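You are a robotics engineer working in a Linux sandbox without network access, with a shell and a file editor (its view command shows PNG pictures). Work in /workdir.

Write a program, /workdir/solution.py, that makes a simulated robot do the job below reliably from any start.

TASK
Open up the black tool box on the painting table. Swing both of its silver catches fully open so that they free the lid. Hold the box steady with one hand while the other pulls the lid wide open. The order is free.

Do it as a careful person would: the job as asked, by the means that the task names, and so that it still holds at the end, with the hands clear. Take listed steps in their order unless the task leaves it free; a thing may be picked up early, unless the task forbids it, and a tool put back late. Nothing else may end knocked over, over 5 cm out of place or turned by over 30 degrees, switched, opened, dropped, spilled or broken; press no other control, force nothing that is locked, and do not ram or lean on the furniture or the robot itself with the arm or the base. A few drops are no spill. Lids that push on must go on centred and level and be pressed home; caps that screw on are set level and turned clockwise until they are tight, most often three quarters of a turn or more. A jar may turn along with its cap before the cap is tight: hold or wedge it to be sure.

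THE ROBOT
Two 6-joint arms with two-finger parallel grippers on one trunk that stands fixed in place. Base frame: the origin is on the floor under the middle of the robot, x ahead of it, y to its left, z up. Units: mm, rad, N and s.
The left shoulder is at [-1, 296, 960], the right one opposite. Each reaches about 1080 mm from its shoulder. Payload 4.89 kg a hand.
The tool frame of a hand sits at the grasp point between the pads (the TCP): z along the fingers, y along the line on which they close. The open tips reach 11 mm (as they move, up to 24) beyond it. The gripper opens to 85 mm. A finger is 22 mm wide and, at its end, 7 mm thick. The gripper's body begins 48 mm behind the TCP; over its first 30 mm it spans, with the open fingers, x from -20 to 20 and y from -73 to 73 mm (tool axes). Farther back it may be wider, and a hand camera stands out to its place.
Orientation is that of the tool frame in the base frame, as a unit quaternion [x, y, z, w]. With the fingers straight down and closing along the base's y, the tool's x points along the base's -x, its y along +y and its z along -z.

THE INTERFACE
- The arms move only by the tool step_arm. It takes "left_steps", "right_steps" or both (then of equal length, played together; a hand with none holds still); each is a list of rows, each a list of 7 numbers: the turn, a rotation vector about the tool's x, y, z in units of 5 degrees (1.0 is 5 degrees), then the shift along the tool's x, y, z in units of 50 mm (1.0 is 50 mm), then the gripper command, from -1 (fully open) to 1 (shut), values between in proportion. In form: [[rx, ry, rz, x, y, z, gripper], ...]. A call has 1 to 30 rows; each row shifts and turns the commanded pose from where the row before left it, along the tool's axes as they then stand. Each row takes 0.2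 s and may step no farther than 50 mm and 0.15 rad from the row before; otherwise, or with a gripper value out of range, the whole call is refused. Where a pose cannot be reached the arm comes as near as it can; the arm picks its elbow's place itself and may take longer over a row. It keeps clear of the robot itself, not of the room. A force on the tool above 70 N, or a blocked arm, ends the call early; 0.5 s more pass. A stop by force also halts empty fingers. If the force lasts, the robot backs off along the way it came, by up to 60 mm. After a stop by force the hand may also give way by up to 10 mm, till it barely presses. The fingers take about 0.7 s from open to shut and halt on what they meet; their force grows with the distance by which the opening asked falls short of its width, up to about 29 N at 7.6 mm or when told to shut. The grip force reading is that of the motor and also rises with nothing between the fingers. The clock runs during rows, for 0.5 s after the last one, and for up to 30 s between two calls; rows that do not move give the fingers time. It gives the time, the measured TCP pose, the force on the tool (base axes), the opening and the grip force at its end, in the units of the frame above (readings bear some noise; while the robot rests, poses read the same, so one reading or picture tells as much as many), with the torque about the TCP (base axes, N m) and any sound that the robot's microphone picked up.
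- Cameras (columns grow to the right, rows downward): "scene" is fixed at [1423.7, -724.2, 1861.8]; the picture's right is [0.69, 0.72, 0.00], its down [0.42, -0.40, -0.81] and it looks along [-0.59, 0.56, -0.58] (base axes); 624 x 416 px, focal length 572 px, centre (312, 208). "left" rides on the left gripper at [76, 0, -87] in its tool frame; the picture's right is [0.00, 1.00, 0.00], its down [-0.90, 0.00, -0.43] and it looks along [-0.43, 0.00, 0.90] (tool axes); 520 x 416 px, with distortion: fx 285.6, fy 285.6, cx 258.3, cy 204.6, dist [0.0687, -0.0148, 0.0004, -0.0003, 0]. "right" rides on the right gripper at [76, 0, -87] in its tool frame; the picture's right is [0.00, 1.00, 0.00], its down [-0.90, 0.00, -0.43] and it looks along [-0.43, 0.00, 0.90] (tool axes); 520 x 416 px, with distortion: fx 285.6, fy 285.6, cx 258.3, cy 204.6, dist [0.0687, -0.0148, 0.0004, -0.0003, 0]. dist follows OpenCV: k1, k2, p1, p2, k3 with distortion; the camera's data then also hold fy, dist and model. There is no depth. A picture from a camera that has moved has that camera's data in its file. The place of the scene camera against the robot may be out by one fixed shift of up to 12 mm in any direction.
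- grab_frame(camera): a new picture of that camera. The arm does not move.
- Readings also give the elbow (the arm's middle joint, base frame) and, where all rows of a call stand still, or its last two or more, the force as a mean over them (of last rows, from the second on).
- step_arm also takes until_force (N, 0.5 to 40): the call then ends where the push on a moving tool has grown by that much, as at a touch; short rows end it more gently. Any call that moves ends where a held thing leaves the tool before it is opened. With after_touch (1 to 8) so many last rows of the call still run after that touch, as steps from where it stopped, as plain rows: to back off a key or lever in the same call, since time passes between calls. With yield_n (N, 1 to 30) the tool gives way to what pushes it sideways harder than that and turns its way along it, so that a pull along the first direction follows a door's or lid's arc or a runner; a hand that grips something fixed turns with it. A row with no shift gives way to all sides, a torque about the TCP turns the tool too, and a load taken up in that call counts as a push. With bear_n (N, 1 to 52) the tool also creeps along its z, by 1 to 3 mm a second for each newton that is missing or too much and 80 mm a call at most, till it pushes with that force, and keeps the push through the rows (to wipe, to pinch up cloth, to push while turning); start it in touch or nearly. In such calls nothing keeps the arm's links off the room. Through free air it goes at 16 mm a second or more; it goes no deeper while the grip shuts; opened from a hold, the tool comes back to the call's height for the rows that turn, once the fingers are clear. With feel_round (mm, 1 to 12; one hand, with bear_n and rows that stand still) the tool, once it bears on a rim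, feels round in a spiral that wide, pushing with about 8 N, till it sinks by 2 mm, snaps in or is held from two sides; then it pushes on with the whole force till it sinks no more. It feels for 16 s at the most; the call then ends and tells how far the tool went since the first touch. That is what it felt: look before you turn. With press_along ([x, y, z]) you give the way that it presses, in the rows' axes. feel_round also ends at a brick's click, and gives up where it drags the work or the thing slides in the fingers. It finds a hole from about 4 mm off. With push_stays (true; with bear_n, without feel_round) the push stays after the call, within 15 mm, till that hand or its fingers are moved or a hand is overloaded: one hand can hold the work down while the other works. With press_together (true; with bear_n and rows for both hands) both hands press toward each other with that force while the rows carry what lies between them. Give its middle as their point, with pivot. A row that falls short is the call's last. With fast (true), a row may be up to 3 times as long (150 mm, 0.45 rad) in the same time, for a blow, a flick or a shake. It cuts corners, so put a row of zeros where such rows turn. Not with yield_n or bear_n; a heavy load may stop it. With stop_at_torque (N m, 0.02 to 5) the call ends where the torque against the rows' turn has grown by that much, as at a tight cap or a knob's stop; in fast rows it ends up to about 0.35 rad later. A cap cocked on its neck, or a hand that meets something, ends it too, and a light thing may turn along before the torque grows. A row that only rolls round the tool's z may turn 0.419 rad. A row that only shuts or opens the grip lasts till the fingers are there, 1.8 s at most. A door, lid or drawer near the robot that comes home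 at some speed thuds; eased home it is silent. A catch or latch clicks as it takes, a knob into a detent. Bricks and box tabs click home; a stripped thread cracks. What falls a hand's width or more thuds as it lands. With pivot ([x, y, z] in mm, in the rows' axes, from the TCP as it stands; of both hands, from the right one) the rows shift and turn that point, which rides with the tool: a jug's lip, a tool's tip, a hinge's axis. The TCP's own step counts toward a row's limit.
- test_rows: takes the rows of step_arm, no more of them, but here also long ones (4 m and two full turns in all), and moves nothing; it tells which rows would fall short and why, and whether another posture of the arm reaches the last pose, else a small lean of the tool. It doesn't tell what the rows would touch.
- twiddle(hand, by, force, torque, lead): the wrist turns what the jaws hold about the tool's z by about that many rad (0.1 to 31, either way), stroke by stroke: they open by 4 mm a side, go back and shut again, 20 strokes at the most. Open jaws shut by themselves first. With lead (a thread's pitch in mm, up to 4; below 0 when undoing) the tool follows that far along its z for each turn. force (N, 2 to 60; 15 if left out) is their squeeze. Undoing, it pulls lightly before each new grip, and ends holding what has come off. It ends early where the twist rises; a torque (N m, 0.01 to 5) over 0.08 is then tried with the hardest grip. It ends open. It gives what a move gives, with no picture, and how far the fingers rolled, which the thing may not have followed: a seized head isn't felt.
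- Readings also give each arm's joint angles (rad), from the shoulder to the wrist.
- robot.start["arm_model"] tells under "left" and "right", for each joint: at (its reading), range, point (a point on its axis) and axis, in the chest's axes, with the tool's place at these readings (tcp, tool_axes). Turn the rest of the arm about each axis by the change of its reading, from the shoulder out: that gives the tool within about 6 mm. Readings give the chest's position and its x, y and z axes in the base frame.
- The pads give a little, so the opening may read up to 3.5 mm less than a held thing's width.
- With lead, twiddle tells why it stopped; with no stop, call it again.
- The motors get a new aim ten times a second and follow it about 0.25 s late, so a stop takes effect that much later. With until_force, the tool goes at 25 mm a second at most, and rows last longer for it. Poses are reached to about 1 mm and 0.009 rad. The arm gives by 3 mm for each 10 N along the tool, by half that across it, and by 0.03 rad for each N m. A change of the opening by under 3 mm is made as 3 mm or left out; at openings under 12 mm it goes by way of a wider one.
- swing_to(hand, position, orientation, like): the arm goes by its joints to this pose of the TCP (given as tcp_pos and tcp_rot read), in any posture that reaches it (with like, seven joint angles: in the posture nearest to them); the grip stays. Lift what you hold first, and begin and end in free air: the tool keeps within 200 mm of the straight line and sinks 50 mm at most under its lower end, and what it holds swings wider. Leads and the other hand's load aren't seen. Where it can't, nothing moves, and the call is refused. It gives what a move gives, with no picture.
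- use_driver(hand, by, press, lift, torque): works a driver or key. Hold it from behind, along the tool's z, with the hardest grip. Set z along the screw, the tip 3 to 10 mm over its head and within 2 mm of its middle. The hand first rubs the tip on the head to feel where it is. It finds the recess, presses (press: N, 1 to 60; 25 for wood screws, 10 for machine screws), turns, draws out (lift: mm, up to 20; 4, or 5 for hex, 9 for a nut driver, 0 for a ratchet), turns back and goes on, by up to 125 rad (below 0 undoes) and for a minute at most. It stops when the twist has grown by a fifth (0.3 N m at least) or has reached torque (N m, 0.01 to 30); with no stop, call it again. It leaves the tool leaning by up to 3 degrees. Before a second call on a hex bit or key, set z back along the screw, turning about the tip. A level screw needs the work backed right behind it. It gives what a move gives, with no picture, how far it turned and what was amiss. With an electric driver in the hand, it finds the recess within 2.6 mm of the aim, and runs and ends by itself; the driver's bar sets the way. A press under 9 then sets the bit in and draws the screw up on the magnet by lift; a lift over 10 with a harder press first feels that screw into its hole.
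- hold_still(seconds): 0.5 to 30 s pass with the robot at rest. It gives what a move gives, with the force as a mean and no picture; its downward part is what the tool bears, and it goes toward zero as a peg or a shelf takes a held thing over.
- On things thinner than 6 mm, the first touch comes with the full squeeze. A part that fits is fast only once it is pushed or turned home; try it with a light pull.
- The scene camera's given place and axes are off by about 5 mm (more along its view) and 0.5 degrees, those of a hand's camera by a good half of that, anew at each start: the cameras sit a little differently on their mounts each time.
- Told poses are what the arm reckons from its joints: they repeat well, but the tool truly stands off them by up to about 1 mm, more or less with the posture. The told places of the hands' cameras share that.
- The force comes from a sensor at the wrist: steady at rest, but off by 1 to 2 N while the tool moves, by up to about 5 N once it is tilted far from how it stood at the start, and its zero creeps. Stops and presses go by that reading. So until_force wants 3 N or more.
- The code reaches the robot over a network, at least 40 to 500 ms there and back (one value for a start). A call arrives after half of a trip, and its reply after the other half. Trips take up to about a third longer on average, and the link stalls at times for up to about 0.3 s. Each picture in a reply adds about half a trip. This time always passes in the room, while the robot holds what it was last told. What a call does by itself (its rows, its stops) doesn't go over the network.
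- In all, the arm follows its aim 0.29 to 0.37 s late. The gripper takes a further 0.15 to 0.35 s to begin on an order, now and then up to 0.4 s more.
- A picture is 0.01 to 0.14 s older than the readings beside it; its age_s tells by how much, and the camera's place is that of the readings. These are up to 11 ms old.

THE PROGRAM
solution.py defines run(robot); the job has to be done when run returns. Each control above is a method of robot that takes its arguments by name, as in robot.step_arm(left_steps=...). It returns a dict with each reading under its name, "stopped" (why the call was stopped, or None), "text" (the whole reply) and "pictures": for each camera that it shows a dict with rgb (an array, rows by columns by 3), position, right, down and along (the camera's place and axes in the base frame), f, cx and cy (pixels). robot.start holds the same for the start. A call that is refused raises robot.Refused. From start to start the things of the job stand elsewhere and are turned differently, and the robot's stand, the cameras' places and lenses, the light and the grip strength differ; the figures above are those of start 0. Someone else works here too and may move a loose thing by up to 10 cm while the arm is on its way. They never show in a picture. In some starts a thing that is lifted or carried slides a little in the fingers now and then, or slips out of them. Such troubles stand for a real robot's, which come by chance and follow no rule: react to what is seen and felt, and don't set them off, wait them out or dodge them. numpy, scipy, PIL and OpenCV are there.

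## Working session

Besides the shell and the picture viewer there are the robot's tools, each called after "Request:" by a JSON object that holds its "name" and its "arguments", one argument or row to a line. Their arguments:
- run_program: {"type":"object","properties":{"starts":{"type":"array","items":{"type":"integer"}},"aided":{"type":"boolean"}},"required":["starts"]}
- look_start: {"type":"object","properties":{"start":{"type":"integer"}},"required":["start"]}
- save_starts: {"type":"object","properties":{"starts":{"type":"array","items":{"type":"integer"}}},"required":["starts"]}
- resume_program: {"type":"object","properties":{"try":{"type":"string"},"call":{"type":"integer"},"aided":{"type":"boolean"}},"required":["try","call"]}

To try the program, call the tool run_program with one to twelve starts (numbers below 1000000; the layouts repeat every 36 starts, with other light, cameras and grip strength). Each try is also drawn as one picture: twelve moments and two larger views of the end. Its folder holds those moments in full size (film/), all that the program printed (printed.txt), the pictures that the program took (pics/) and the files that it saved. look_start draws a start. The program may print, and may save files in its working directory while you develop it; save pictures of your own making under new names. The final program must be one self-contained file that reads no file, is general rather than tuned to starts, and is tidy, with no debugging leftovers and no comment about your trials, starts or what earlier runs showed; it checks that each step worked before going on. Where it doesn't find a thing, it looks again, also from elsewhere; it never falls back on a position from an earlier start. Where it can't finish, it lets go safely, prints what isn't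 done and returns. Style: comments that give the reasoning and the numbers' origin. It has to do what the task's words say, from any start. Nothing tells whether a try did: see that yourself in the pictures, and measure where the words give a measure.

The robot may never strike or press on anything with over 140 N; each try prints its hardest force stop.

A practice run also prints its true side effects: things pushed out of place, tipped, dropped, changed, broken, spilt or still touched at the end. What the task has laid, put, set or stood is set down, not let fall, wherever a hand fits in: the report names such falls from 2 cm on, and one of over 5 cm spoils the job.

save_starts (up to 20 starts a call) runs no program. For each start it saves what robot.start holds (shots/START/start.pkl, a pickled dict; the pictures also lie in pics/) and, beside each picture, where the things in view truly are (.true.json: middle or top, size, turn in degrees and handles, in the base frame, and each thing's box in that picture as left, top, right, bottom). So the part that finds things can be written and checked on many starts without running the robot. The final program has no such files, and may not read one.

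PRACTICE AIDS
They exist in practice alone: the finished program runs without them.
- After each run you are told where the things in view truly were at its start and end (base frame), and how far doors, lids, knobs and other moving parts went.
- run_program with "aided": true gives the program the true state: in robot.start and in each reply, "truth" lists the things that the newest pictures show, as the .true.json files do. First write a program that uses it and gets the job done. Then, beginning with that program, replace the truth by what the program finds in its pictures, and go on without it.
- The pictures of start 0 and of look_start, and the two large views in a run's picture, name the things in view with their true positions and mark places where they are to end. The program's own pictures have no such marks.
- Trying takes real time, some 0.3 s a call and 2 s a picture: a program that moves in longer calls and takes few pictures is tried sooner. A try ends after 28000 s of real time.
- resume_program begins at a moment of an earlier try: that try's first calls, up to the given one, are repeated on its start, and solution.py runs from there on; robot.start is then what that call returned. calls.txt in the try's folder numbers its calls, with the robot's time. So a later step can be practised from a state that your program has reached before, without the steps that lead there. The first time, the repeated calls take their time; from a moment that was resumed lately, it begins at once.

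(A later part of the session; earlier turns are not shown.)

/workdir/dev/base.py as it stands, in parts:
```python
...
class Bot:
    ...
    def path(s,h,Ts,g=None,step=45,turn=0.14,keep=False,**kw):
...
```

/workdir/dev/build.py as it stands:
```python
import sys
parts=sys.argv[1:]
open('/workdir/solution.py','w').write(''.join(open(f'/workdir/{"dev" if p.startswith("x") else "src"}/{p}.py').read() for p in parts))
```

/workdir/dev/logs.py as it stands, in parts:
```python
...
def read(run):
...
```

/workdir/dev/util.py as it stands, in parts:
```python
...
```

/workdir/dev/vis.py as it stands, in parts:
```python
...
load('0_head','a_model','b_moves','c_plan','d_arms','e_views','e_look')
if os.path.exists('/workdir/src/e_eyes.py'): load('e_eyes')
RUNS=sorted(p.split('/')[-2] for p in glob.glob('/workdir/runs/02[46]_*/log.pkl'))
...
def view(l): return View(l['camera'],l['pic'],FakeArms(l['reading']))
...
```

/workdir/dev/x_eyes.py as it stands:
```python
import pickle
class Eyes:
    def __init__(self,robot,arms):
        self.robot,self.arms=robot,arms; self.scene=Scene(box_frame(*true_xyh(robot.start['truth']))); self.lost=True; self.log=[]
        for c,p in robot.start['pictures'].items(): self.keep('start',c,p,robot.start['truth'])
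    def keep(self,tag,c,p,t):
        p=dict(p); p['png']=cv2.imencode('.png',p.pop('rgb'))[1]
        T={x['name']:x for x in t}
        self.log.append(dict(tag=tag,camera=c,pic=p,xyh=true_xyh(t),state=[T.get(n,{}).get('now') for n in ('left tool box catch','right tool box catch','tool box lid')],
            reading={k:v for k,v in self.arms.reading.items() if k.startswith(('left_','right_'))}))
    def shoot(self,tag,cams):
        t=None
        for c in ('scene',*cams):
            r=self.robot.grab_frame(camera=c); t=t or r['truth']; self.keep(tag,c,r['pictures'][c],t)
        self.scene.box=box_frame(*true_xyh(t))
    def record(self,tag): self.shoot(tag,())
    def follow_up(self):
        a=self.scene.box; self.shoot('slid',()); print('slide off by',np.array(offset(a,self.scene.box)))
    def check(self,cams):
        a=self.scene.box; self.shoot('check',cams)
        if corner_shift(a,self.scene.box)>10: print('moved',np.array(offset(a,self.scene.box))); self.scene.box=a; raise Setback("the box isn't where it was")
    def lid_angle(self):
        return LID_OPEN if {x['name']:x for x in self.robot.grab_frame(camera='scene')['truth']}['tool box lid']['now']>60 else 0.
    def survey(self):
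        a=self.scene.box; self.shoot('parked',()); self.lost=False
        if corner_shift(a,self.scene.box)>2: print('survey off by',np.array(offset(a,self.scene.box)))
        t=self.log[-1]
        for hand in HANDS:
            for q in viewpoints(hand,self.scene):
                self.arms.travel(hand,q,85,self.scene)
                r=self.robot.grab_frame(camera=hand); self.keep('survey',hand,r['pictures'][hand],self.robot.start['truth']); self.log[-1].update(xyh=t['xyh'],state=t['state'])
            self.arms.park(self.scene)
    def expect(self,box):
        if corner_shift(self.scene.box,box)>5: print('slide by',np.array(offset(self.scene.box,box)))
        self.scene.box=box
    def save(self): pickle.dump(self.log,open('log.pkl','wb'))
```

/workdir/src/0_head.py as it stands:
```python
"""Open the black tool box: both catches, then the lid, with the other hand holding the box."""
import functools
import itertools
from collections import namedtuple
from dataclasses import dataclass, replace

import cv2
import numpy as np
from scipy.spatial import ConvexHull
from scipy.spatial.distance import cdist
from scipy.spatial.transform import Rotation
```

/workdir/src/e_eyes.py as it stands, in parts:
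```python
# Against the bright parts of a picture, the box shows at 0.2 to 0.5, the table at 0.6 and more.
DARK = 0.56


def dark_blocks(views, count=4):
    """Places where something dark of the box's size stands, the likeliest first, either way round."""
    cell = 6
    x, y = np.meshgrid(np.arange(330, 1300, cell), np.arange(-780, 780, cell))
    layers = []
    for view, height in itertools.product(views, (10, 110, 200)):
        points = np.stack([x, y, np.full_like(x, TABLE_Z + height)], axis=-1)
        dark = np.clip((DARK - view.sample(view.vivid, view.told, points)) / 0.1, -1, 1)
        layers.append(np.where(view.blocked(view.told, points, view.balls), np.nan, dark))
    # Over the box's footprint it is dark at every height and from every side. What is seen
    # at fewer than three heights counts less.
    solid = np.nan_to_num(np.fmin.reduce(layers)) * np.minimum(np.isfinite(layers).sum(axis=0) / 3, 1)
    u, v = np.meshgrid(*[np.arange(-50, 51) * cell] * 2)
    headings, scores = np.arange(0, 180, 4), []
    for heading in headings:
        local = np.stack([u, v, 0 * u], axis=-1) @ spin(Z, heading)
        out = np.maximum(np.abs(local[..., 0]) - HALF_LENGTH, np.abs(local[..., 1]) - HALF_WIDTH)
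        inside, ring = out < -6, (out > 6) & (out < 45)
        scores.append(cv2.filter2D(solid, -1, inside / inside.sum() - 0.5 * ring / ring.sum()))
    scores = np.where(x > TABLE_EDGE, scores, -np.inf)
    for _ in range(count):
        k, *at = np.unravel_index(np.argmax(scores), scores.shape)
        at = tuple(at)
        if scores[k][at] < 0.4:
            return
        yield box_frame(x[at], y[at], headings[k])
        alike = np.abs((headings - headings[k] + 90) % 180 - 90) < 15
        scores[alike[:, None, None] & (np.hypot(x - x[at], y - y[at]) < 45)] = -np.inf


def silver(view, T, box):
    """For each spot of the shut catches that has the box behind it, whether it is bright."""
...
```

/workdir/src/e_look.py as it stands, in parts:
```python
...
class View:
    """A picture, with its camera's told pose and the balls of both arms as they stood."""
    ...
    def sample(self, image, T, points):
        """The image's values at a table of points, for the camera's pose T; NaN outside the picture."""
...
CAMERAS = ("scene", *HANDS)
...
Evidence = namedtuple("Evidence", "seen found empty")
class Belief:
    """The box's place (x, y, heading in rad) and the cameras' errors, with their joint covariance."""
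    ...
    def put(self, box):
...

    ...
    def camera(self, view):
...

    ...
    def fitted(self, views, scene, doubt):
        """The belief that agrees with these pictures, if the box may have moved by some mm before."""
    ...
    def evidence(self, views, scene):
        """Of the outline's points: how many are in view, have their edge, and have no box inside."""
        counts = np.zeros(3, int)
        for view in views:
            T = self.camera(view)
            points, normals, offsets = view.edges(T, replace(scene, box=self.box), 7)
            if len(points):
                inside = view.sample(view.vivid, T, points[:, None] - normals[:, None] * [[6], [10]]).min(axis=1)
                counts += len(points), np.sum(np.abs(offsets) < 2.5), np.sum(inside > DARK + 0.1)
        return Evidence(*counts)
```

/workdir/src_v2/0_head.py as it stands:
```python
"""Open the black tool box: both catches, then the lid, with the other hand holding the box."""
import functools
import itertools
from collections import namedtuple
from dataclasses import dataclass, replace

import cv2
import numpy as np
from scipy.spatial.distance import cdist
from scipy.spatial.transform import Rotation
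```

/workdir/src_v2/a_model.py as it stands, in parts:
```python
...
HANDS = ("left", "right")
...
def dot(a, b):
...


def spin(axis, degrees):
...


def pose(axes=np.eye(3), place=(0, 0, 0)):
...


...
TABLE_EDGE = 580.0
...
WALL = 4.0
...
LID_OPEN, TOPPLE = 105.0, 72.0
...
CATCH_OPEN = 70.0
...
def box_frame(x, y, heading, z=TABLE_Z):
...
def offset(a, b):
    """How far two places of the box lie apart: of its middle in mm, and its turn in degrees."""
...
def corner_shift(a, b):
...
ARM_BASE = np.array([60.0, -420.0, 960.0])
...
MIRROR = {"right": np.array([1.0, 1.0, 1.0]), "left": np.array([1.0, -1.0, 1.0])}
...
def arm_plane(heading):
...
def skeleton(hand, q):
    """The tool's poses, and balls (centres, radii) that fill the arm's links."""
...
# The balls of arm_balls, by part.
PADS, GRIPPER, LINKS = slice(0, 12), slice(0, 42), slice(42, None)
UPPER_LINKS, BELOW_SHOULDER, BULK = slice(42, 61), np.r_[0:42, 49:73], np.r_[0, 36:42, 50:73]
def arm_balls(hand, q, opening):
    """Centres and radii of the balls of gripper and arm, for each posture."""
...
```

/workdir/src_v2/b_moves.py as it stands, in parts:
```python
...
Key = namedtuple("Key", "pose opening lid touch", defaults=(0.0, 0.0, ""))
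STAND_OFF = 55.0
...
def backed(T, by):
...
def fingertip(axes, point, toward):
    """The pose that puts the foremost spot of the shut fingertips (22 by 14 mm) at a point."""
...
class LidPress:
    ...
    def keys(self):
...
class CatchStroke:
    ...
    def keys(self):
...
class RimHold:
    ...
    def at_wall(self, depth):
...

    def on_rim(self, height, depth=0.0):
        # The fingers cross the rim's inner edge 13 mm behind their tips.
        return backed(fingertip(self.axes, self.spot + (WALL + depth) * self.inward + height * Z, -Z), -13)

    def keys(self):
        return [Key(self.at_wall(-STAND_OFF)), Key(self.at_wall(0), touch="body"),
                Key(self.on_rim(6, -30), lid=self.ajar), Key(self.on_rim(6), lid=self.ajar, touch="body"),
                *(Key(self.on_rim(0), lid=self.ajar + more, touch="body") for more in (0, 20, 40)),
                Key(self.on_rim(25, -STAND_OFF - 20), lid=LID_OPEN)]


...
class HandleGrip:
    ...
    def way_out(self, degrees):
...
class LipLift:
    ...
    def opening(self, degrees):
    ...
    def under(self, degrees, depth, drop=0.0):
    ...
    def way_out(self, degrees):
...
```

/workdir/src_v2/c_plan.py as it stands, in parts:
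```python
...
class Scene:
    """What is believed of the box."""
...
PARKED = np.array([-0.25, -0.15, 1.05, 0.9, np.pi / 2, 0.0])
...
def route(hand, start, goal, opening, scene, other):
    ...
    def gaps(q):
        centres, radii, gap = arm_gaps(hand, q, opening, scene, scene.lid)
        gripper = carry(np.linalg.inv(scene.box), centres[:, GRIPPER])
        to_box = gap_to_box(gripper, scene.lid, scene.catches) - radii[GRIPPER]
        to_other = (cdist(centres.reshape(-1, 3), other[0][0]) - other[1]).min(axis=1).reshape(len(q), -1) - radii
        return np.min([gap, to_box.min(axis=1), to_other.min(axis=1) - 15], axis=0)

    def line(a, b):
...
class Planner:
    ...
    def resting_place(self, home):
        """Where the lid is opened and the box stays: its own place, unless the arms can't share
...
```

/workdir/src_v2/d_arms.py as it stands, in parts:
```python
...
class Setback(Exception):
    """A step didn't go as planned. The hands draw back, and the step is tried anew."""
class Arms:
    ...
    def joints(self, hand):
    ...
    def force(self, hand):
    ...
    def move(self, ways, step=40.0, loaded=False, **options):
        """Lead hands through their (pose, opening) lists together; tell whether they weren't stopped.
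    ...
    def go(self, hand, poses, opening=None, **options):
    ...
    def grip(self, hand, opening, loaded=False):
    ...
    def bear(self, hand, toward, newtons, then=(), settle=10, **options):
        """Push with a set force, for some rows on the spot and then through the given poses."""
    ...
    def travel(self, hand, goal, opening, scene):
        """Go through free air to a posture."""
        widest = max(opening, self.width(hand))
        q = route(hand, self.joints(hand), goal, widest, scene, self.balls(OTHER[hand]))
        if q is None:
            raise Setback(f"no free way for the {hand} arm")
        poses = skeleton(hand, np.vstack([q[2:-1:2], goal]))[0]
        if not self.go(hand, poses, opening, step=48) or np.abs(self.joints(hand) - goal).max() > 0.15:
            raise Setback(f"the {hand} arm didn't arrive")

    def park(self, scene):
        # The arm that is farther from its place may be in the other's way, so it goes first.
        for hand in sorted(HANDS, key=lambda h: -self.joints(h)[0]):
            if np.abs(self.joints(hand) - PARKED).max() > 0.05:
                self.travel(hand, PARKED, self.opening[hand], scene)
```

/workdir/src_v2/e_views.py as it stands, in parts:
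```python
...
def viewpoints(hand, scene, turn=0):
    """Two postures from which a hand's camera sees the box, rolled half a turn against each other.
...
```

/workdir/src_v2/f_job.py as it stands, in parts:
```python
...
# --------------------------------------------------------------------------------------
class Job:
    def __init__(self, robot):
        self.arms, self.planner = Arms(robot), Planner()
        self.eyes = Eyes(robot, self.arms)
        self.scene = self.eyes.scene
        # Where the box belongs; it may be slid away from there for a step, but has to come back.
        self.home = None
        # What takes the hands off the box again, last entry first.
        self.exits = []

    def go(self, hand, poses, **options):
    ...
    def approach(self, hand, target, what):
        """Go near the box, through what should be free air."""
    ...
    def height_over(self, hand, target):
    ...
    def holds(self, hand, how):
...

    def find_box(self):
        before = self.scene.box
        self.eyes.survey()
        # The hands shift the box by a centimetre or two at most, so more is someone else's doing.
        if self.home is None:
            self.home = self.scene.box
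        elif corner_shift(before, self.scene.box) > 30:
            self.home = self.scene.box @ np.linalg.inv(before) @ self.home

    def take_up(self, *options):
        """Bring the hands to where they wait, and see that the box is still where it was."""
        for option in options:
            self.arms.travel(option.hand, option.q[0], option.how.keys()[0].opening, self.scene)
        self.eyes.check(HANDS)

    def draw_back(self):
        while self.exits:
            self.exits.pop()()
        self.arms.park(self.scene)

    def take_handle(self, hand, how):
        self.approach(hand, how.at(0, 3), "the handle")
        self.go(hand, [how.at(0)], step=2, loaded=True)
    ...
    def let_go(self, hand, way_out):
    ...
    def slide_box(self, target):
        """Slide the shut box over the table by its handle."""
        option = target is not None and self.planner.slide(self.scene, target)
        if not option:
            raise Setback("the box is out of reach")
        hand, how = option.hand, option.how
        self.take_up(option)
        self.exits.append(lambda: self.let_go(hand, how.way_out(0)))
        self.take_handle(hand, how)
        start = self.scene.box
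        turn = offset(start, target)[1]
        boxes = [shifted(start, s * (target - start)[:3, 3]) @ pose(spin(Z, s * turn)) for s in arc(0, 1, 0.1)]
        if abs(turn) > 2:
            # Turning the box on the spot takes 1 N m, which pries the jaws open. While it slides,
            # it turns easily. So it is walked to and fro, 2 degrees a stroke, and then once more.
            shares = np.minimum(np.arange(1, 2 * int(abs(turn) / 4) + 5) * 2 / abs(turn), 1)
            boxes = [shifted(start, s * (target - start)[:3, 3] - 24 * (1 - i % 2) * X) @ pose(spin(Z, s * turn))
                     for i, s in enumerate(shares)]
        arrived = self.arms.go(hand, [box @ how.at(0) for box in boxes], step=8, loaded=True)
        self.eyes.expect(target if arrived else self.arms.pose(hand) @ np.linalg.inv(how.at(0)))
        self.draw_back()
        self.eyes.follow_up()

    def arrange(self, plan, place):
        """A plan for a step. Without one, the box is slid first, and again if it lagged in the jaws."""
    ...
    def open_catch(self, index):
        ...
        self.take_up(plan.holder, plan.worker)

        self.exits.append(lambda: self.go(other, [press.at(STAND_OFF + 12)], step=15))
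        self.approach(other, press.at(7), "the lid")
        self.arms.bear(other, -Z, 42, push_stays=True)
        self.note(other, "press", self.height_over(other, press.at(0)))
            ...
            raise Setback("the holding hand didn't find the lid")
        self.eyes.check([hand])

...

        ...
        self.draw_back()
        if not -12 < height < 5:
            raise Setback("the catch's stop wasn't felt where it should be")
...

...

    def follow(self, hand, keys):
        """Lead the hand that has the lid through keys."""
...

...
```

View /workdir/pics/z.png

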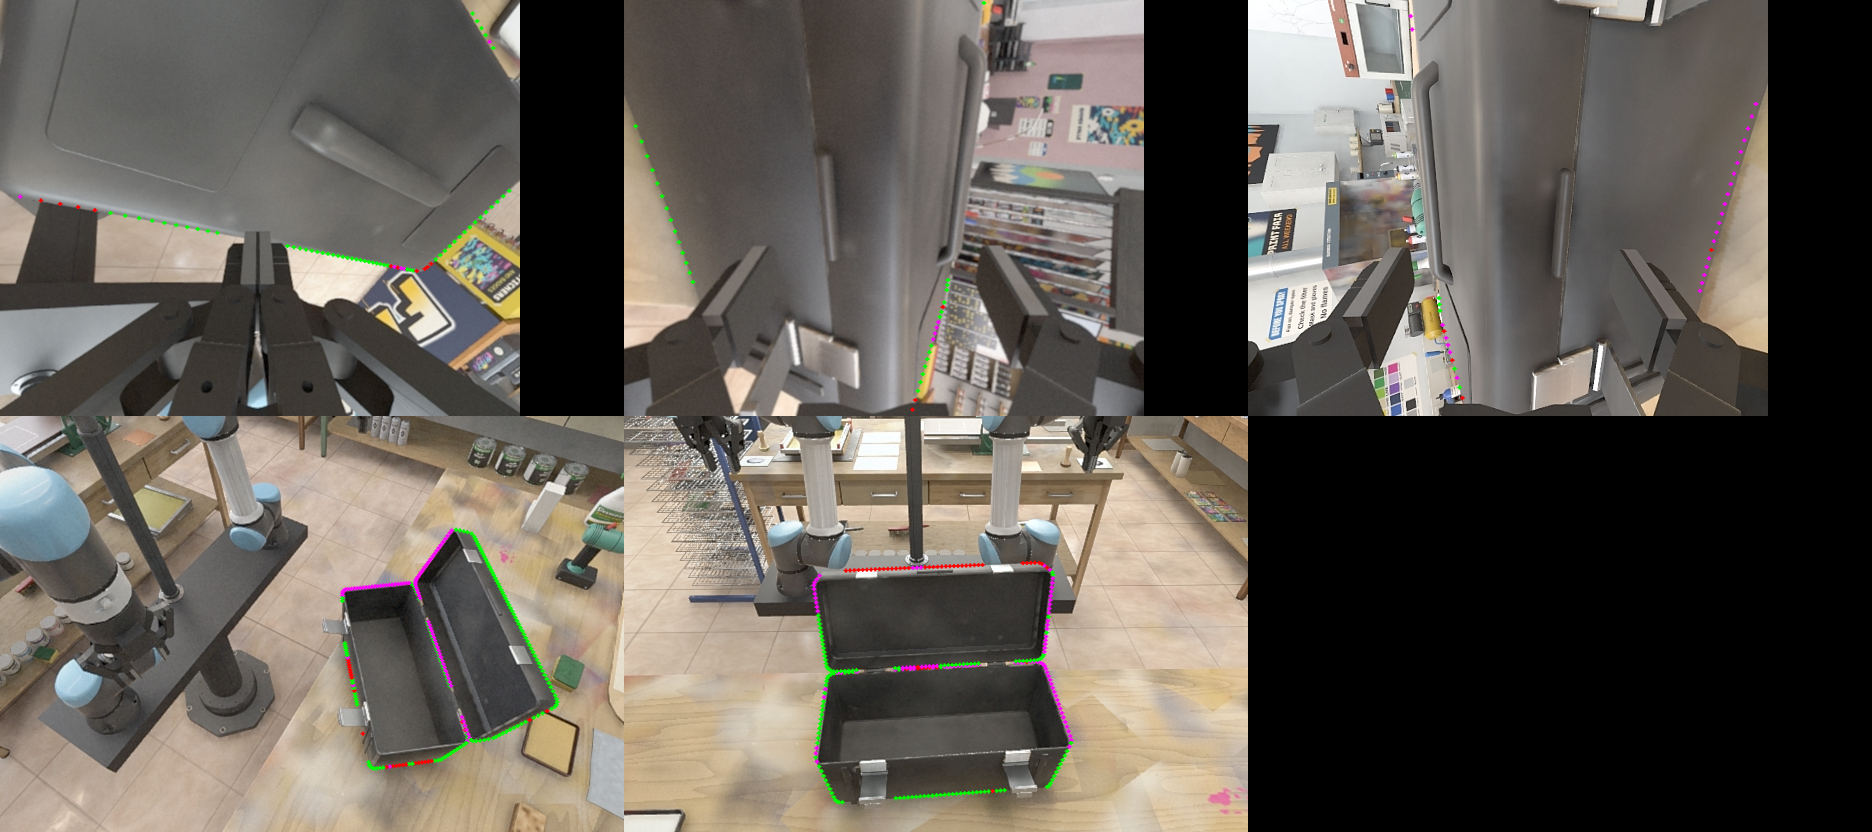

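```bash
cd /workdir && python3 - <<'E'
def sub(path,pairs):
    s=open(path).read()
    for a,b in pairs:
        assert s.count(a)==1,(path,a,s.count(a))
        s=s.replace(a,b)
    open(path,'w').write(s)

sub('src/b_moves.py',[
('''    def on_rim(self, height, depth=0.0):
        # The fingers cross the rim's inner edge 13 mm behind their tips.
        return backed(fingertip(self.axes, self.spot + (WALL + depth) * self.inward + height * Z, -Z), -13)
''','''    def over_rim(self, depth, height=7.0):
        return fingertip(self.axes, self.spot + (WALL + depth) * self.inward + height * Z, -Z)

    def on_rim(self, height):
        # The fingers cross the rim's inner edge 13 mm behind their tips.
        return backed(self.over_rim(0, height), -13)
'''),
('''                Key(self.on_rim(6, -30), lid=self.ajar), Key(self.on_rim(6), lid=self.ajar, touch="body"),
''','''                *(Key(T, lid=self.ajar, touch="body") for T in (self.over_rim(-18), self.over_rim(0), self.on_rim(7))),
'''),
('Key(self.on_rim(25, -STAND_OFF - 20), lid=LID_OPEN)','Key(self.over_rim(-STAND_OFF - 8, 22), lid=LID_OPEN)')])

sub('src/c_plan.py',[
('''        return np.min([gap, to_box.min(axis=1), to_other.min(axis=1) - 15], axis=0)
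''','''        # Where the wrist passes over the arm's base, the arm would swing round into another posture.
        ahead = dot(centres[:, WRIST] * MIRROR[hand] - ARM_BASE, arm_plane(q[:, 0])[0])
        return np.min([gap, to_box.min(axis=1), to_other.min(axis=1) - 15, ahead - 70], axis=0)
''')])
sub('src/a_model.py',[('PADS, GRIPPER, LINKS = slice(0, 12), slice(0, 42), slice(42, None)','PADS, GRIPPER, LINKS, WRIST = slice(0, 12), slice(0, 42), slice(42, None), 68')])

sub('src/d_arms.py',[
('''        poses = skeleton(hand, np.vstack([q[2:-1:2], goal]))[0]
''','''        # The arm lags behind quick rows, so four more let it come to rest for pictures and fine moves.
        poses = skeleton(hand, np.vstack([q[2:-1:2], *[goal] * 5]))[0]
'''),
('''        # The arm that is farther from its place may be in the other's way, so it goes first.
        for hand in sorted(HANDS, key=lambda h: -self.joints(h)[0]):
            if np.abs(self.joints(hand) - PARKED).max() > 0.05:
                self.travel(hand, PARKED, self.opening[hand], scene)
''','''        def send(hand):
            if np.abs(self.joints(hand) - PARKED).max() > 0.05:
                self.travel(hand, PARKED, self.opening[hand], scene)

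        # The arm that has turned farther inward is likelier to be in the other's way, so it goes first.
        first, second = sorted(HANDS, key=lambda h: -self.joints(h)[0])
        with contextlib.suppress(Setback):
            send(first)
        send(second)
        send(first)
''')])
sub('src/0_head.py',[('import functools\n','import contextlib\nimport functools\n')])

sub('src/e_look.py',[
('''            if len(points):
                inside = view.sample(view.vivid, T, points[:, None] - normals[:, None] * [[6], [10]]).min(axis=1)
                counts += len(points), np.sum(np.abs(offsets) < 2.5), np.sum(inside > DARK + 0.1)
        return Evidence(*counts)
''','''            found = np.abs(offsets) < 2.5
            counts[:2] += len(points), found.sum()
            # From close by, the box fills the picture and leaves nothing to judge its darkness by.
            if len(points) and np.linalg.norm(T[:3, 3] - self.box[:3, 3]) > 520:
                inside = view.sample(view.vivid, T, points[:, None] - normals[:, None] * [[6], [10]]).min(axis=1)
                counts[2] += np.sum(~found & (inside > DARK + 0.1))
        return Evidence(*counts)
''')])

s=open('src/e_eyes.py').read()
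s+='''

class Eyes:
    """Keeps the scene's box up to date. A survey finds it and calibrates the cameras on it;
    from then on a picture or two are enough to follow it."""

    def __init__(self, robot, arms):
        self.robot, self.arms = robot, arms
        self.belief, self.lost = None, True
        # Till the box is found, the arms only move high over the table; any place serves for that.
        self.scene = Scene(self.table_spot(0))

    @staticmethod
    def table_spot(y):
        return box_frame(TABLE_EDGE + 200, y, 0)

    def views(self, cameras):
        return [View(c, self.robot.grab_frame(camera=c)["pictures"][c], self.arms) for c in cameras]

    def tour(self, scene, turn):
        """Pictures of a place from two postures of each arm."""
        views = []
        for hand in HANDS:
            for q in viewpoints(hand, scene, turn):
                self.arms.travel(hand, q, 85, self.scene)
                views += self.views([hand])
            self.arms.park(self.scene)
        return views

    def guess(self, views):
        """Put the box where it explains the pictures best; tell whether it does anywhere."""
        most = 0
        for box in list(dark_blocks(views)):
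            if self.belief and abs(offset(self.belief.box, box)[1]) > 90:
                box = box @ HALF_TURN
            belief = Belief(box).fitted(views, self.scene, 20)
            seen, found, _ = belief.evidence(views, self.scene)
            if found > max(most, 0.6 * seen, 60):
                most, self.scene.box = found, belief.box
        return most > 0

    def front(self, belief, views):
        """The box's frame with y toward the catches, or None if the pictures don't show the side."""
        for box in (belief.box, belief.box @ HALF_TURN):
            shine = np.concatenate([silver(view, belief.camera(view), box) for view in views])
            # The catches are about twice as bright as the wall, or more.
            if len(shine) > 12 and np.median(shine) > 1.5:
                return box
        return None

    def survey(self):
        """Find the box afresh. Pictures that disagree, as when it is moved meanwhile, are taken anew."""
        for turn, y in ((0, 0), (25, 280), (-25, -280)):
            views = self.views(CAMERAS)
            if not self.guess(views):
                views += self.tour(Scene(self.table_spot(y)), turn)
                if not self.guess(views):
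                    continue
            views += self.tour(self.scene, turn)
            belief = Belief(self.scene.box).fitted(views, self.scene, 20)
            agreed = all(found > 0.45 * seen for seen, found, _ in (belief.evidence([v], self.scene) for v in views) if seen > 70)
            box = belief.box if self.belief else self.front(belief, views)
            if agreed and box is not None:
                self.belief, self.lost = belief, False
                self.expect(box)
                return
        raise Setback("the box wasn't found")

    def expect(self, box):
        self.belief.put(box)
        self.scene.box = box

    def follow(self, hands, doubt):
        """Refit the box, which may have moved by some mm; tell whether it is still that near."""
        views = self.views(("scene", *hands))
        belief = self.belief.fitted(views, self.scene, doubt)
        seen, found, empty = belief.evidence(views, self.scene)
        # Where the arms hide nearly all of the box, the touch of the hands has to tell.
        if seen < 30:
            return True
        if found > 0.45 * seen and empty < 10 and corner_shift(self.scene.box, belief.box) < 2.5 * doubt:
            self.belief, self.scene.box = belief, belief.box
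            return True
        # The arms need a rough place of the box to get clear of it.
        self.lost = True
        self.guess(views)
        return False

    def see_lid(self):
        """The lid comes to rest either shut or open. Correct the scene if the pictures clearly differ."""
        views, scores = self.views(CAMERAS), {}
        for degrees in (0.0, LID_OPEN):
            scene = replace(self.scene, lid=degrees)
            seen, found, empty = self.belief.fitted(views, scene, 12).evidence(views, scene)
            scores[degrees] = (found - 2 * empty) / max(seen, 30) + 0.15 * (degrees == self.scene.lid)
        self.scene.lid = max(scores, key=scores.get)
'''
s=s.replace("DARK = 0.56\n","DARK = 0.56\nHALF_TURN = pose(spin(Z, 180))\n").replace("def dark_blocks(views, count=4)","def dark_blocks(views, count=5)")
open('src/e_eyes.py','w').write(s)

s=open('src/f_job.py').read()
a=s.index("    def find_box(self):"); b=s.index("    def draw_back(self):")
s=s[:a]+'''    def find_box(self):
        before = self.eyes.belief.box if self.eyes.belief else None
        self.eyes.survey()
        if before is None:
            self.home = self.scene.box
        elif corner_shift(before, self.scene.box) > self.own_doing:
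            # Someone else has moved the box, and its place with it.
            self.home = self.scene.box @ np.linalg.inv(before) @ self.home

    def look(self, hands):
        if not self.eyes.follow(hands, 5):
            raise Setback("the box isn't where it was")

    def take_up(self, *options):
        """Bring the hands to where they wait, and see that the box is still where it was."""
        for option in options:
            self.arms.travel(option.hand, option.q[0], option.how.keys()[0].opening, self.scene)
        self.own_doing = 12
        self.look(HANDS)
        self.own_doing = 35

'''+s[b:]
a=s.index("    def follow(self, hand, keys):")
s=s[:a]+'''    def lead(self, hand, keys, **options):
        """Lead the hand that has the lid through keys."""
        return self.arms.move({hand: [(self.scene.box @ k.pose, k.opening) for k in keys]}, loaded=True, **options)

    def leave_lid(self, hand, lift, trail):
        """Break off: lower the lid again if the hand may still have it, and let go."""
        local = np.linalg.inv(self.scene.box) @ self.arms.pose(hand)
        at = int(np.argmin([np.linalg.norm((k.pose - local)[:3, 3]) for k in trail]))
        self.arms.aim[hand] = self.arms.pose(hand)
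        if self.arms.opening[hand] or self.holds(hand, lift):
            self.lead(hand, trail[at::-1], until_force=20.0)
        elif trail[at].lid > TOPPLE:
            # The lid falls open, so the hand keeps ahead of it.
            self.go(hand, [k.pose for k in trail[at:]], opening=lift.way_out(LID_OPEN).opening)
            self.scene.lid = LID_OPEN
        self.arms.grip(hand, lift.way_out(self.scene.lid).opening)
        self.arms.go(hand, [backed(self.arms.pose(hand), STAND_OFF)], step=10)
        self.eyes.see_lid()

    def open_lid(self):
        plan = self.arrange(self.plan_lid, lambda: self.planner.resting_place(self.home))
        hand, lift, other, hold = plan.worker.hand, plan.worker.how, plan.holder.hand, plan.holder.how
        self.describe(plan)
        self.take_up(plan.holder, plan.worker)
        legs, by_lip = lift.legs(hold.ajar + 2), isinstance(lift, LipLift)

        self.exits.append(lambda: self.let_go(hand, lift.way_out(0)))
        seated = lift.under(0, lift.SEATED, 6) if by_lip else Key(lift.at(0))
        if by_lip:
            self.approach(hand, lift.under(0, -6, 6).pose, "the lip")
            self.go(hand, [seated.pose], step=3)
        else:
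            self.take_handle(hand, lift)
        self.exits[-1] = lambda: self.leave_lid(hand, lift, [seated, *itertools.chain(*legs)])
        self.note(hand, "engaged")

        self.exits.append(lambda: self.go(other, [hold.at_wall(-STAND_OFF)], step=10))
        # The box slides at about 3 N, so the brace leans on it by way, not by force. The other
        # hand goes along with that way, unless it has the box by the handle.
        ways = np.linspace(2, 4.5, len(legs[0]))
        self.approach(other, hold.at_wall(-7), "the wall")
        self.go(other, [hold.at_wall(ways[0])], step=2)
        self.note(other, "brace")
        boxes = [self.scene.box @ pose(place=by_lip * way * hold.inward) for way in ways]
        went = self.arms.move({hand: [(box @ k.pose, k.opening) for box, k in zip(boxes, legs[0])],
                               other: [(self.scene.box @ hold.at_wall(way), 0) for way in ways]}, loaded=True)
        self.eyes.expect(boxes[-1])
        self.note(hand, "ajar"); self.note(other, "ajar")
        if not (went and (by_lip or self.holds(hand, lift))):
            raise Setback("the lid didn't rise")

        # If the lid hadn't risen, the fingers would meet it on their way in over the rim.
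        self.go(other, [hold.at_wall(-14), hold.over_rim(-18)], step=8, loaded=True)
        self.exits.append(lambda: self.go(other, [hold.over_rim(-18)], step=8))
        self.approach(other, hold.over_rim(0), "the rim")
        self.exits.append(lambda: self.go(other, [hold.on_rim(7), hold.over_rim(0)], step=8))
        self.go(other, [hold.on_rim(7)], step=4)
        self.arms.bear(other, -Z, 20, push_stays=True)
        self.note(other, "rim", self.height_over(other, hold.on_rim(0)))
        if not -8 < self.height_over(other, hold.on_rim(0)) < 12:
            raise Setback("the holding hand didn't find the rim")

        for leg in legs[1:]:
            went = self.lead(hand, leg)
            self.note(hand, "leg"); self.note(other, "104")
            if not (went and self.holds(hand, lift)):
                raise Setback("the lid stuck or slipped")
        self.scene.lid = LID_OPEN
        self.exits = [lambda: self.go(other, [hold.on_rim(18), hold.keys()[-1].pose], step=10),
                      lambda: self.let_go(hand, lift.way_out(LID_OPEN))]
        self.draw_back()
        self.eyes.see_lid()
        if self.scene.lid != LID_OPEN:
            raise Setback("the lid didn't stay open")

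    def undone(self):
        """The steps that are left, by name."""
        steps = {f"opening the {side} catch": functools.partial(self.open_catch, index)
                 for index, side in enumerate(("right", "left")) if self.scene.catches[index] != CATCH_OPEN}
        return steps if self.scene.lid == LID_OPEN else {**steps, "opening the lid": self.open_lid}


def run(robot):
    job, setbacks = Job(robot), 0
    # Every round begins by getting the hands clear, so the last round only does that.
    while setbacks <= MOST_SETBACKS + 1:
        try:
            job.draw_back()
            if not job.undone() or setbacks >= MOST_SETBACKS:
                break
            if job.eyes.lost:
                job.find_box()
            next(iter(job.undone().values()))()
        except (Setback, robot.Refused) as setback:
            print("Setback:", setback)
            job.eyes.lost, setbacks = True, setbacks + 1
    print("Not done: " + ", ".join(job.undone()) if job.undone() else "The catches and the lid are open.")
'''
s=s.replace('''        self.home = None
''','''        self.home = None
        # How far the hands may have pushed the box since it was last seen, in mm.
        self.own_doing = 12
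''').replace("        self.eyes.follow_up()\n","        if not self.eyes.follow(HANDS, 15):\n            self.find_box()\n").replace("self.eyes.check([hand])","self.look([hand])").replace("-12 < height < 5","-12 < height < 9").replace("class Job:","MOST_SETBACKS = 8\n\n\nclass Job:")
open('src/f_job.py','w').write(s)
E
cat dev/reach.py; python3 - <<'E'
import sys; sys.path.insert(0,'/workdir/dev')
from vis import *
q=PARKED+.3; c,r=arm_balls('right',q,0); T=skeleton('right',q)[0][0]
print(c[0,68],T[:3,3]-242*T[:3,2], c.shape)
E
```

```text
import sys; sys.path.insert(0,'/workdir/dev')
from util import *
load('0_head','a_model','b_moves','c_plan','d_arms','e_views')
P=Planner()
for s in map(int,sys.argv[1:]):
    t=time.time(); home=box_frame(*layout(s)); sc=Scene(home)
    c=[P.catch(i,sc) for i in (0,1)]; l=P.lid(home); rest=P.resting_place(home); lr=P.lid(rest)
    x=''
    if not all(c):
        b=P.place_for_catches(sc,rest); x='NOPLACE' if b is None else f'slide {(b-home)[:2,3]}'
    f=lambda p: '-' if not p else f'{p.merit:.1f}'
    print(s,np.array(layout(s)),'catch',*map(f,c),'lid',f(l),'rest',(rest-home)[:2,3],round(offset(home,rest)[1]),f(lr),lr and (lr.worker.how if isinstance(lr.worker.how,LipLift) else 'H').__repr__()[:45],lr and lr.holder.how.spot[:2],x,[len(viewpoints(h,sc)) for h in HANDS],round(time.time()-t),flush=True)
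[ 602.7 -258.7 1378.4] [ 602.7 -258.7 1378.4] (1, 73, 3)
```

```bash
cd /workdir && cat > dev/sub.py <<'E'
def sub(path,pairs):
    s=open('/workdir/'+path).read()
    for a,b in pairs:
        assert s.count(a)==1,(path,a,s.count(a))
        s=s.replace(a,b)
    open('/workdir/'+path,'w').write(s)
E
cd dev && python3 - <<'E'
from sub import sub
sub('src/f_job.py',[
('''        # How far the hands may have pushed the box since it was last seen, in mm.
        self.own_doing = 12
''','''        # Whether the hands may have shifted the box since it was last seen.
        self.touched = False
'''),
('elif corner_shift(before, self.scene.box) > self.own_doing:','elif not self.touched:'),
('''        self.own_doing = 12
        self.look(HANDS)
        self.own_doing = 35
''','''        self.touched = False
        self.look(HANDS)
        self.touched = True
''')])
E
(python3 reach.py $(seq 0 17) > /tmp/r1.txt 2>&1 &) ; python3 reach.py $(seq 18 35) > /tmp/r2.txt 2>&1; sleep 20; cat /tmp/r1.txt /tmp/r2.txt | cut -c1-170
```

```text
0 [851.  -37.  -93.3] catch - - lid 3.7 rest [0. 0.] 0 3.7 'H' [230.  72.] slide [-144.7    0. ] [2, 2] 1
1 [ 850.3 -175.1  -94.9] catch - - lid 4.0 rest [0. 0.] 0 4.0 'H' [-230.   -5.] slide [-144.2    0. ] [2, 2] 1
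2 [796.  -20.9 -47.4] catch 9.2 - lid 6.4 rest [0. 0.] 0 6.4 'H' [-230.   72.] slide [-43.7  40. ] [2, 2] 2
3 [ 856.   189.9 -241.9] catch 8.7 9.1 lid 7.1 rest [0. 0.] 0 7.1 LipLift(along=0, yaw=-5, dips=(12, 0, 15), ro [-195.  100.]  [2, 2] 2
4 [764.  -32.    1.1] catch 9.4 9.0 lid 6.7 rest [0. 0.] 0 6.7 LipLift(along=0, yaw=20, dips=(12, -8, 15), r [-230.   72.]  [2, 2] 2
5 [746.4 232.2 -19.5] catch 9.3 8.8 lid - rest [0. 0.] 7 6.2 'H' [-195.  100.]  [2, 2] 3
6 [ 758.4 -121.8  -80.3] catch 7.0 - lid 5.4 rest [0. 0.] 0 5.4 'H' [-230.   72.] slide [-37.3 -40. ] [2, 2] 2
7 [882.9  -6.   57. ] catch 9.1 8.7 lid 6.0 rest [0. 0.] 0 6.0 LipLift(along=-18, yaw=25, dips=(12, 0, 15),  [195. 100.]  [2, 2] 1
8 [ 783.9 -132.    54.4] catch 9.4 9.0 lid 6.5 rest [0. 0.] 0 6.5 LipLift(along=-18, yaw=20, dips=(12, 0, 15),  [195. 100.]  [2, 2] 1
9 [ 853.9  263.7 -226.4] catch 8.8 9.3 lid 6.7 rest [0. 0.] 0 6.7 LipLift(along=18, yaw=-20, dips=(12, 0, 15),  [-195.  100.]  [2, 2] 1
10 [ 730.9   18.  -232.3] catch 9.2 9.4 lid 7.8 rest [0. 0.] 0 7.8 LipLift(along=0, yaw=0, dips=(4, -8, 15), rol [195. 100.]  [2, 2] 4
11 [ 836.1   80.4 -163.3] catch - 9.4 lid 6.6 rest [0. 0.] 0 6.6 'H' [195. 100.] slide [-21.4 -40. ] [2, 2] 7
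12 [717.3 236.  -88.3] catch 8.1 7.1 lid 6.8 rest [0. 0.] 0 6.8 'H' [-230.   35.]  [2, 2] 1
13 [817.2  18.2 -54.9] catch 9.1 - lid - rest [0. 0.] 13 5.7 'H' [-230.   72.] slide [-43.5   0. ] [2, 2] 2
14 [789.3  66.9 -86.4] catch - - lid 5.2 rest [0. 0.] 0 5.2 'H' [-230.   35.] slide [-82.9 -40. ] [2, 2] 2
15 [787.8 -31.7   1.3] catch 9.4 8.9 lid 6.8 rest [0. 0.] 0 6.8 LipLift(along=0, yaw=20, dips=(12, -8, 15), r [-230.   72.]  [2, 2] 2
16 [773.8  46.8  46. ] catch 9.4 9.0 lid 7.5 rest [0. 0.] 0 7.5 LipLift(along=0, yaw=0, dips=(4, -8, 15), rol [-230.   72.]  [2, 2] 3
17 [785.2 -76.1 -12.6] catch 9.4 8.9 lid 6.6 rest [0. 0.] 0 6.6 'H' [-230.   72.]  [2, 2] 4
18 [ 777.  -112.9 -139.5] catch 7.7 9.3 lid - rest [0. 0.] -7 5.5 'H' [195. 100.]  [2, 2] 1
19 [ 889.3  165.6 -114.2] catch - - lid - rest [0. 0.] -7 5.4 'H' [230.  72.] slide [-203.9    0. ] [2, 2] 2
20 [752.3 -54.1 -68.6] catch 9.2 - lid - rest [0. 0.] -7 5.2 'H' [-230.   72.] slide [-65.5 -40. ] [2, 2] 3
21 [ 767.8  102.7 -233.9] catch 9.0 9.4 lid 7.1 rest [0. 0.] 0 7.1 LipLift(along=0, yaw=0, dips=(4, -8, 15), rol [195. 100.]  [2, 2] 3
22 [768.  274.2  25.2] catch 9.3 8.7 lid 6.5 rest [0. 0.] 0 6.5 LipLift(along=0, yaw=30, dips=(12, 0, 15), ro [-230.   72.]  [2, 2] 1
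23 [ 664.8 -236.    90. ] catch 9.1 9.3 lid 7.3 rest [0. 0.] 0 7.3 LipLift(along=0, yaw=-25, dips=(12, 0, 15), r [-230.   72.]  [2, 2] 3
24 [ 847.7  -42.3 -222.8] catch 8.7 9.3 lid 7.4 rest [0. 0.] 0 7.4 LipLift(along=18, yaw=-10, dips=(4, -8, 15),  [230.  72.]  [2, 2] 2
25 [ 774.8  337.6 -189.7] catch 8.1 9.3 lid 6.7 rest [0. 0.] 0 6.7 'H' [195. 100.]  [2, 2] 1
26 [ 843.9  -78.2 -172.4] catch 8.5 9.3 lid 6.5 rest [0. 0.] 0 6.5 'H' [195. 100.]  [2, 2] 10
27 [ 843.    96.7 -175.6] catch 8.0 9.4 lid 6.3 rest [0. 0.] 0 6.3 'H' [230.  72.]  [2, 2] 3
28 [ 826.9 -168.  -264.5] catch 8.6 8.9 lid 7.5 rest [0. 0.] 0 7.5 LipLift(along=0, yaw=5, dips=(4, -8, 15), rol [195. 100.]  [2, 2] 3
29 [803.6 -66.   79.8] catch 9.1 9.0 lid 7.3 rest [0. 0.] 0 7.3 LipLift(along=0, yaw=10, dips=(12, 0, 15), ro [195. 100.]  [2, 2] 3
30 [ 792.3  -82.3 -155.4] catch 8.4 9.3 lid 6.9 rest [0. 0.] 0 6.9 'H' [195. 100.]  [2, 2] 3
31 [ 853.9 -167.   -53. ] catch 8.3 - lid 6.8 rest [0. 0.] 0 6.8 'H' [-230.   72.] slide [-167.9    0. ] [2, 2] 4
32 [ 815.1  158.5 -150.7] catch - 9.4 lid 6.6 rest [0. 0.] 0 6.6 'H' [230.  72.] slide [-64.3 -40. ] [2, 2] 4
33 [ 805.5 -326.1   82.6] catch 8.3 9.0 lid 7.6 rest [0. 0.] 0 7.6 LipLift(along=0, yaw=10, dips=(4, -8, 15), ro [195. 100.]  [2, 2] 2
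34 [ 753.9  202.6 -166.9] catch 8.8 9.4 lid 7.4 rest [0. 0.] 0 7.4 'H' [230.  72.]  [2, 2] 3
35 [746.9 191.   45.7] catch 9.3 9.0 lid 7.8 rest [0. 0.] 0 7.8 LipLift(along=0, yaw=5, dips=(4, -8, 15), rol [-230.   72.]  [2, 2] 2
```

```bash
cd /workdir && cat > dev/x_log.py <<'E'

import pickle,time
np.set_printoptions(precision=1,suppress=True,linewidth=170)
LOG=[];TAG=['']
def xyh(b): return np.array([b[0,3],b[1,3],np.degrees(np.arctan2(b[1,0],b[0,0]))])
_views=Eyes.views
def views(self,cameras):
    vs=_views(self,cameras)
    for v in vs:
        p=dict(v.picture); p['png']=cv2.imencode('.png',p.pop('rgb'))[1]
        LOG.append(dict(tag=TAG[0],camera=v.camera,pic=p,xyh=xyh(self.scene.box),state=[*self.scene.catches[::-1],self.scene.lid],reading={k:x for k,x in self.arms.reading.items() if k.startswith(('left_','right_'))}))
    return vs
Eyes.views=views
_ev=Belief.evidence;EV=[]
def evidence(self,*a):
    e=_ev(self,*a); EV.append('%d/%d/%d'%(e.found,e.seen,e.empty)); return e
Belief.evidence=evidence
def wrap(name):
    f=getattr(Eyes,name)
    def g(self,*a):
        TAG[0]=name; EV.clear(); b=self.scene.box; r=None
        try: r=f(self,*a); return r
        finally:
            d=np.linalg.inv(b)@self.scene.box
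            print('>',name,self.arms.reading['time_s'],r if r is not None else '',xyh(self.scene.box) if name=='survey' else xyh(d),' '.join(EV[-7:]),self.scene.lid if name=='see_lid' else '')
    setattr(Eyes,name,g)
for n in ('survey','follow','see_lid'): wrap(n)
_run=run
def run(robot):
    try: _run(robot)
    finally: pickle.dump(LOG,open('log.pkl','wb'))
E
echo 'python3 /workdir/dev/build.py 0_head a_model b_moves c_plan d_arms e_views e_look e_eyes f_job x_dbg x_log' > dev/dev.sh && sh dev/dev.sh && python3 -c "import solution" && python3 -m pyflakes solution.py 2>/dev/null | head
```

```text
(no output)
```

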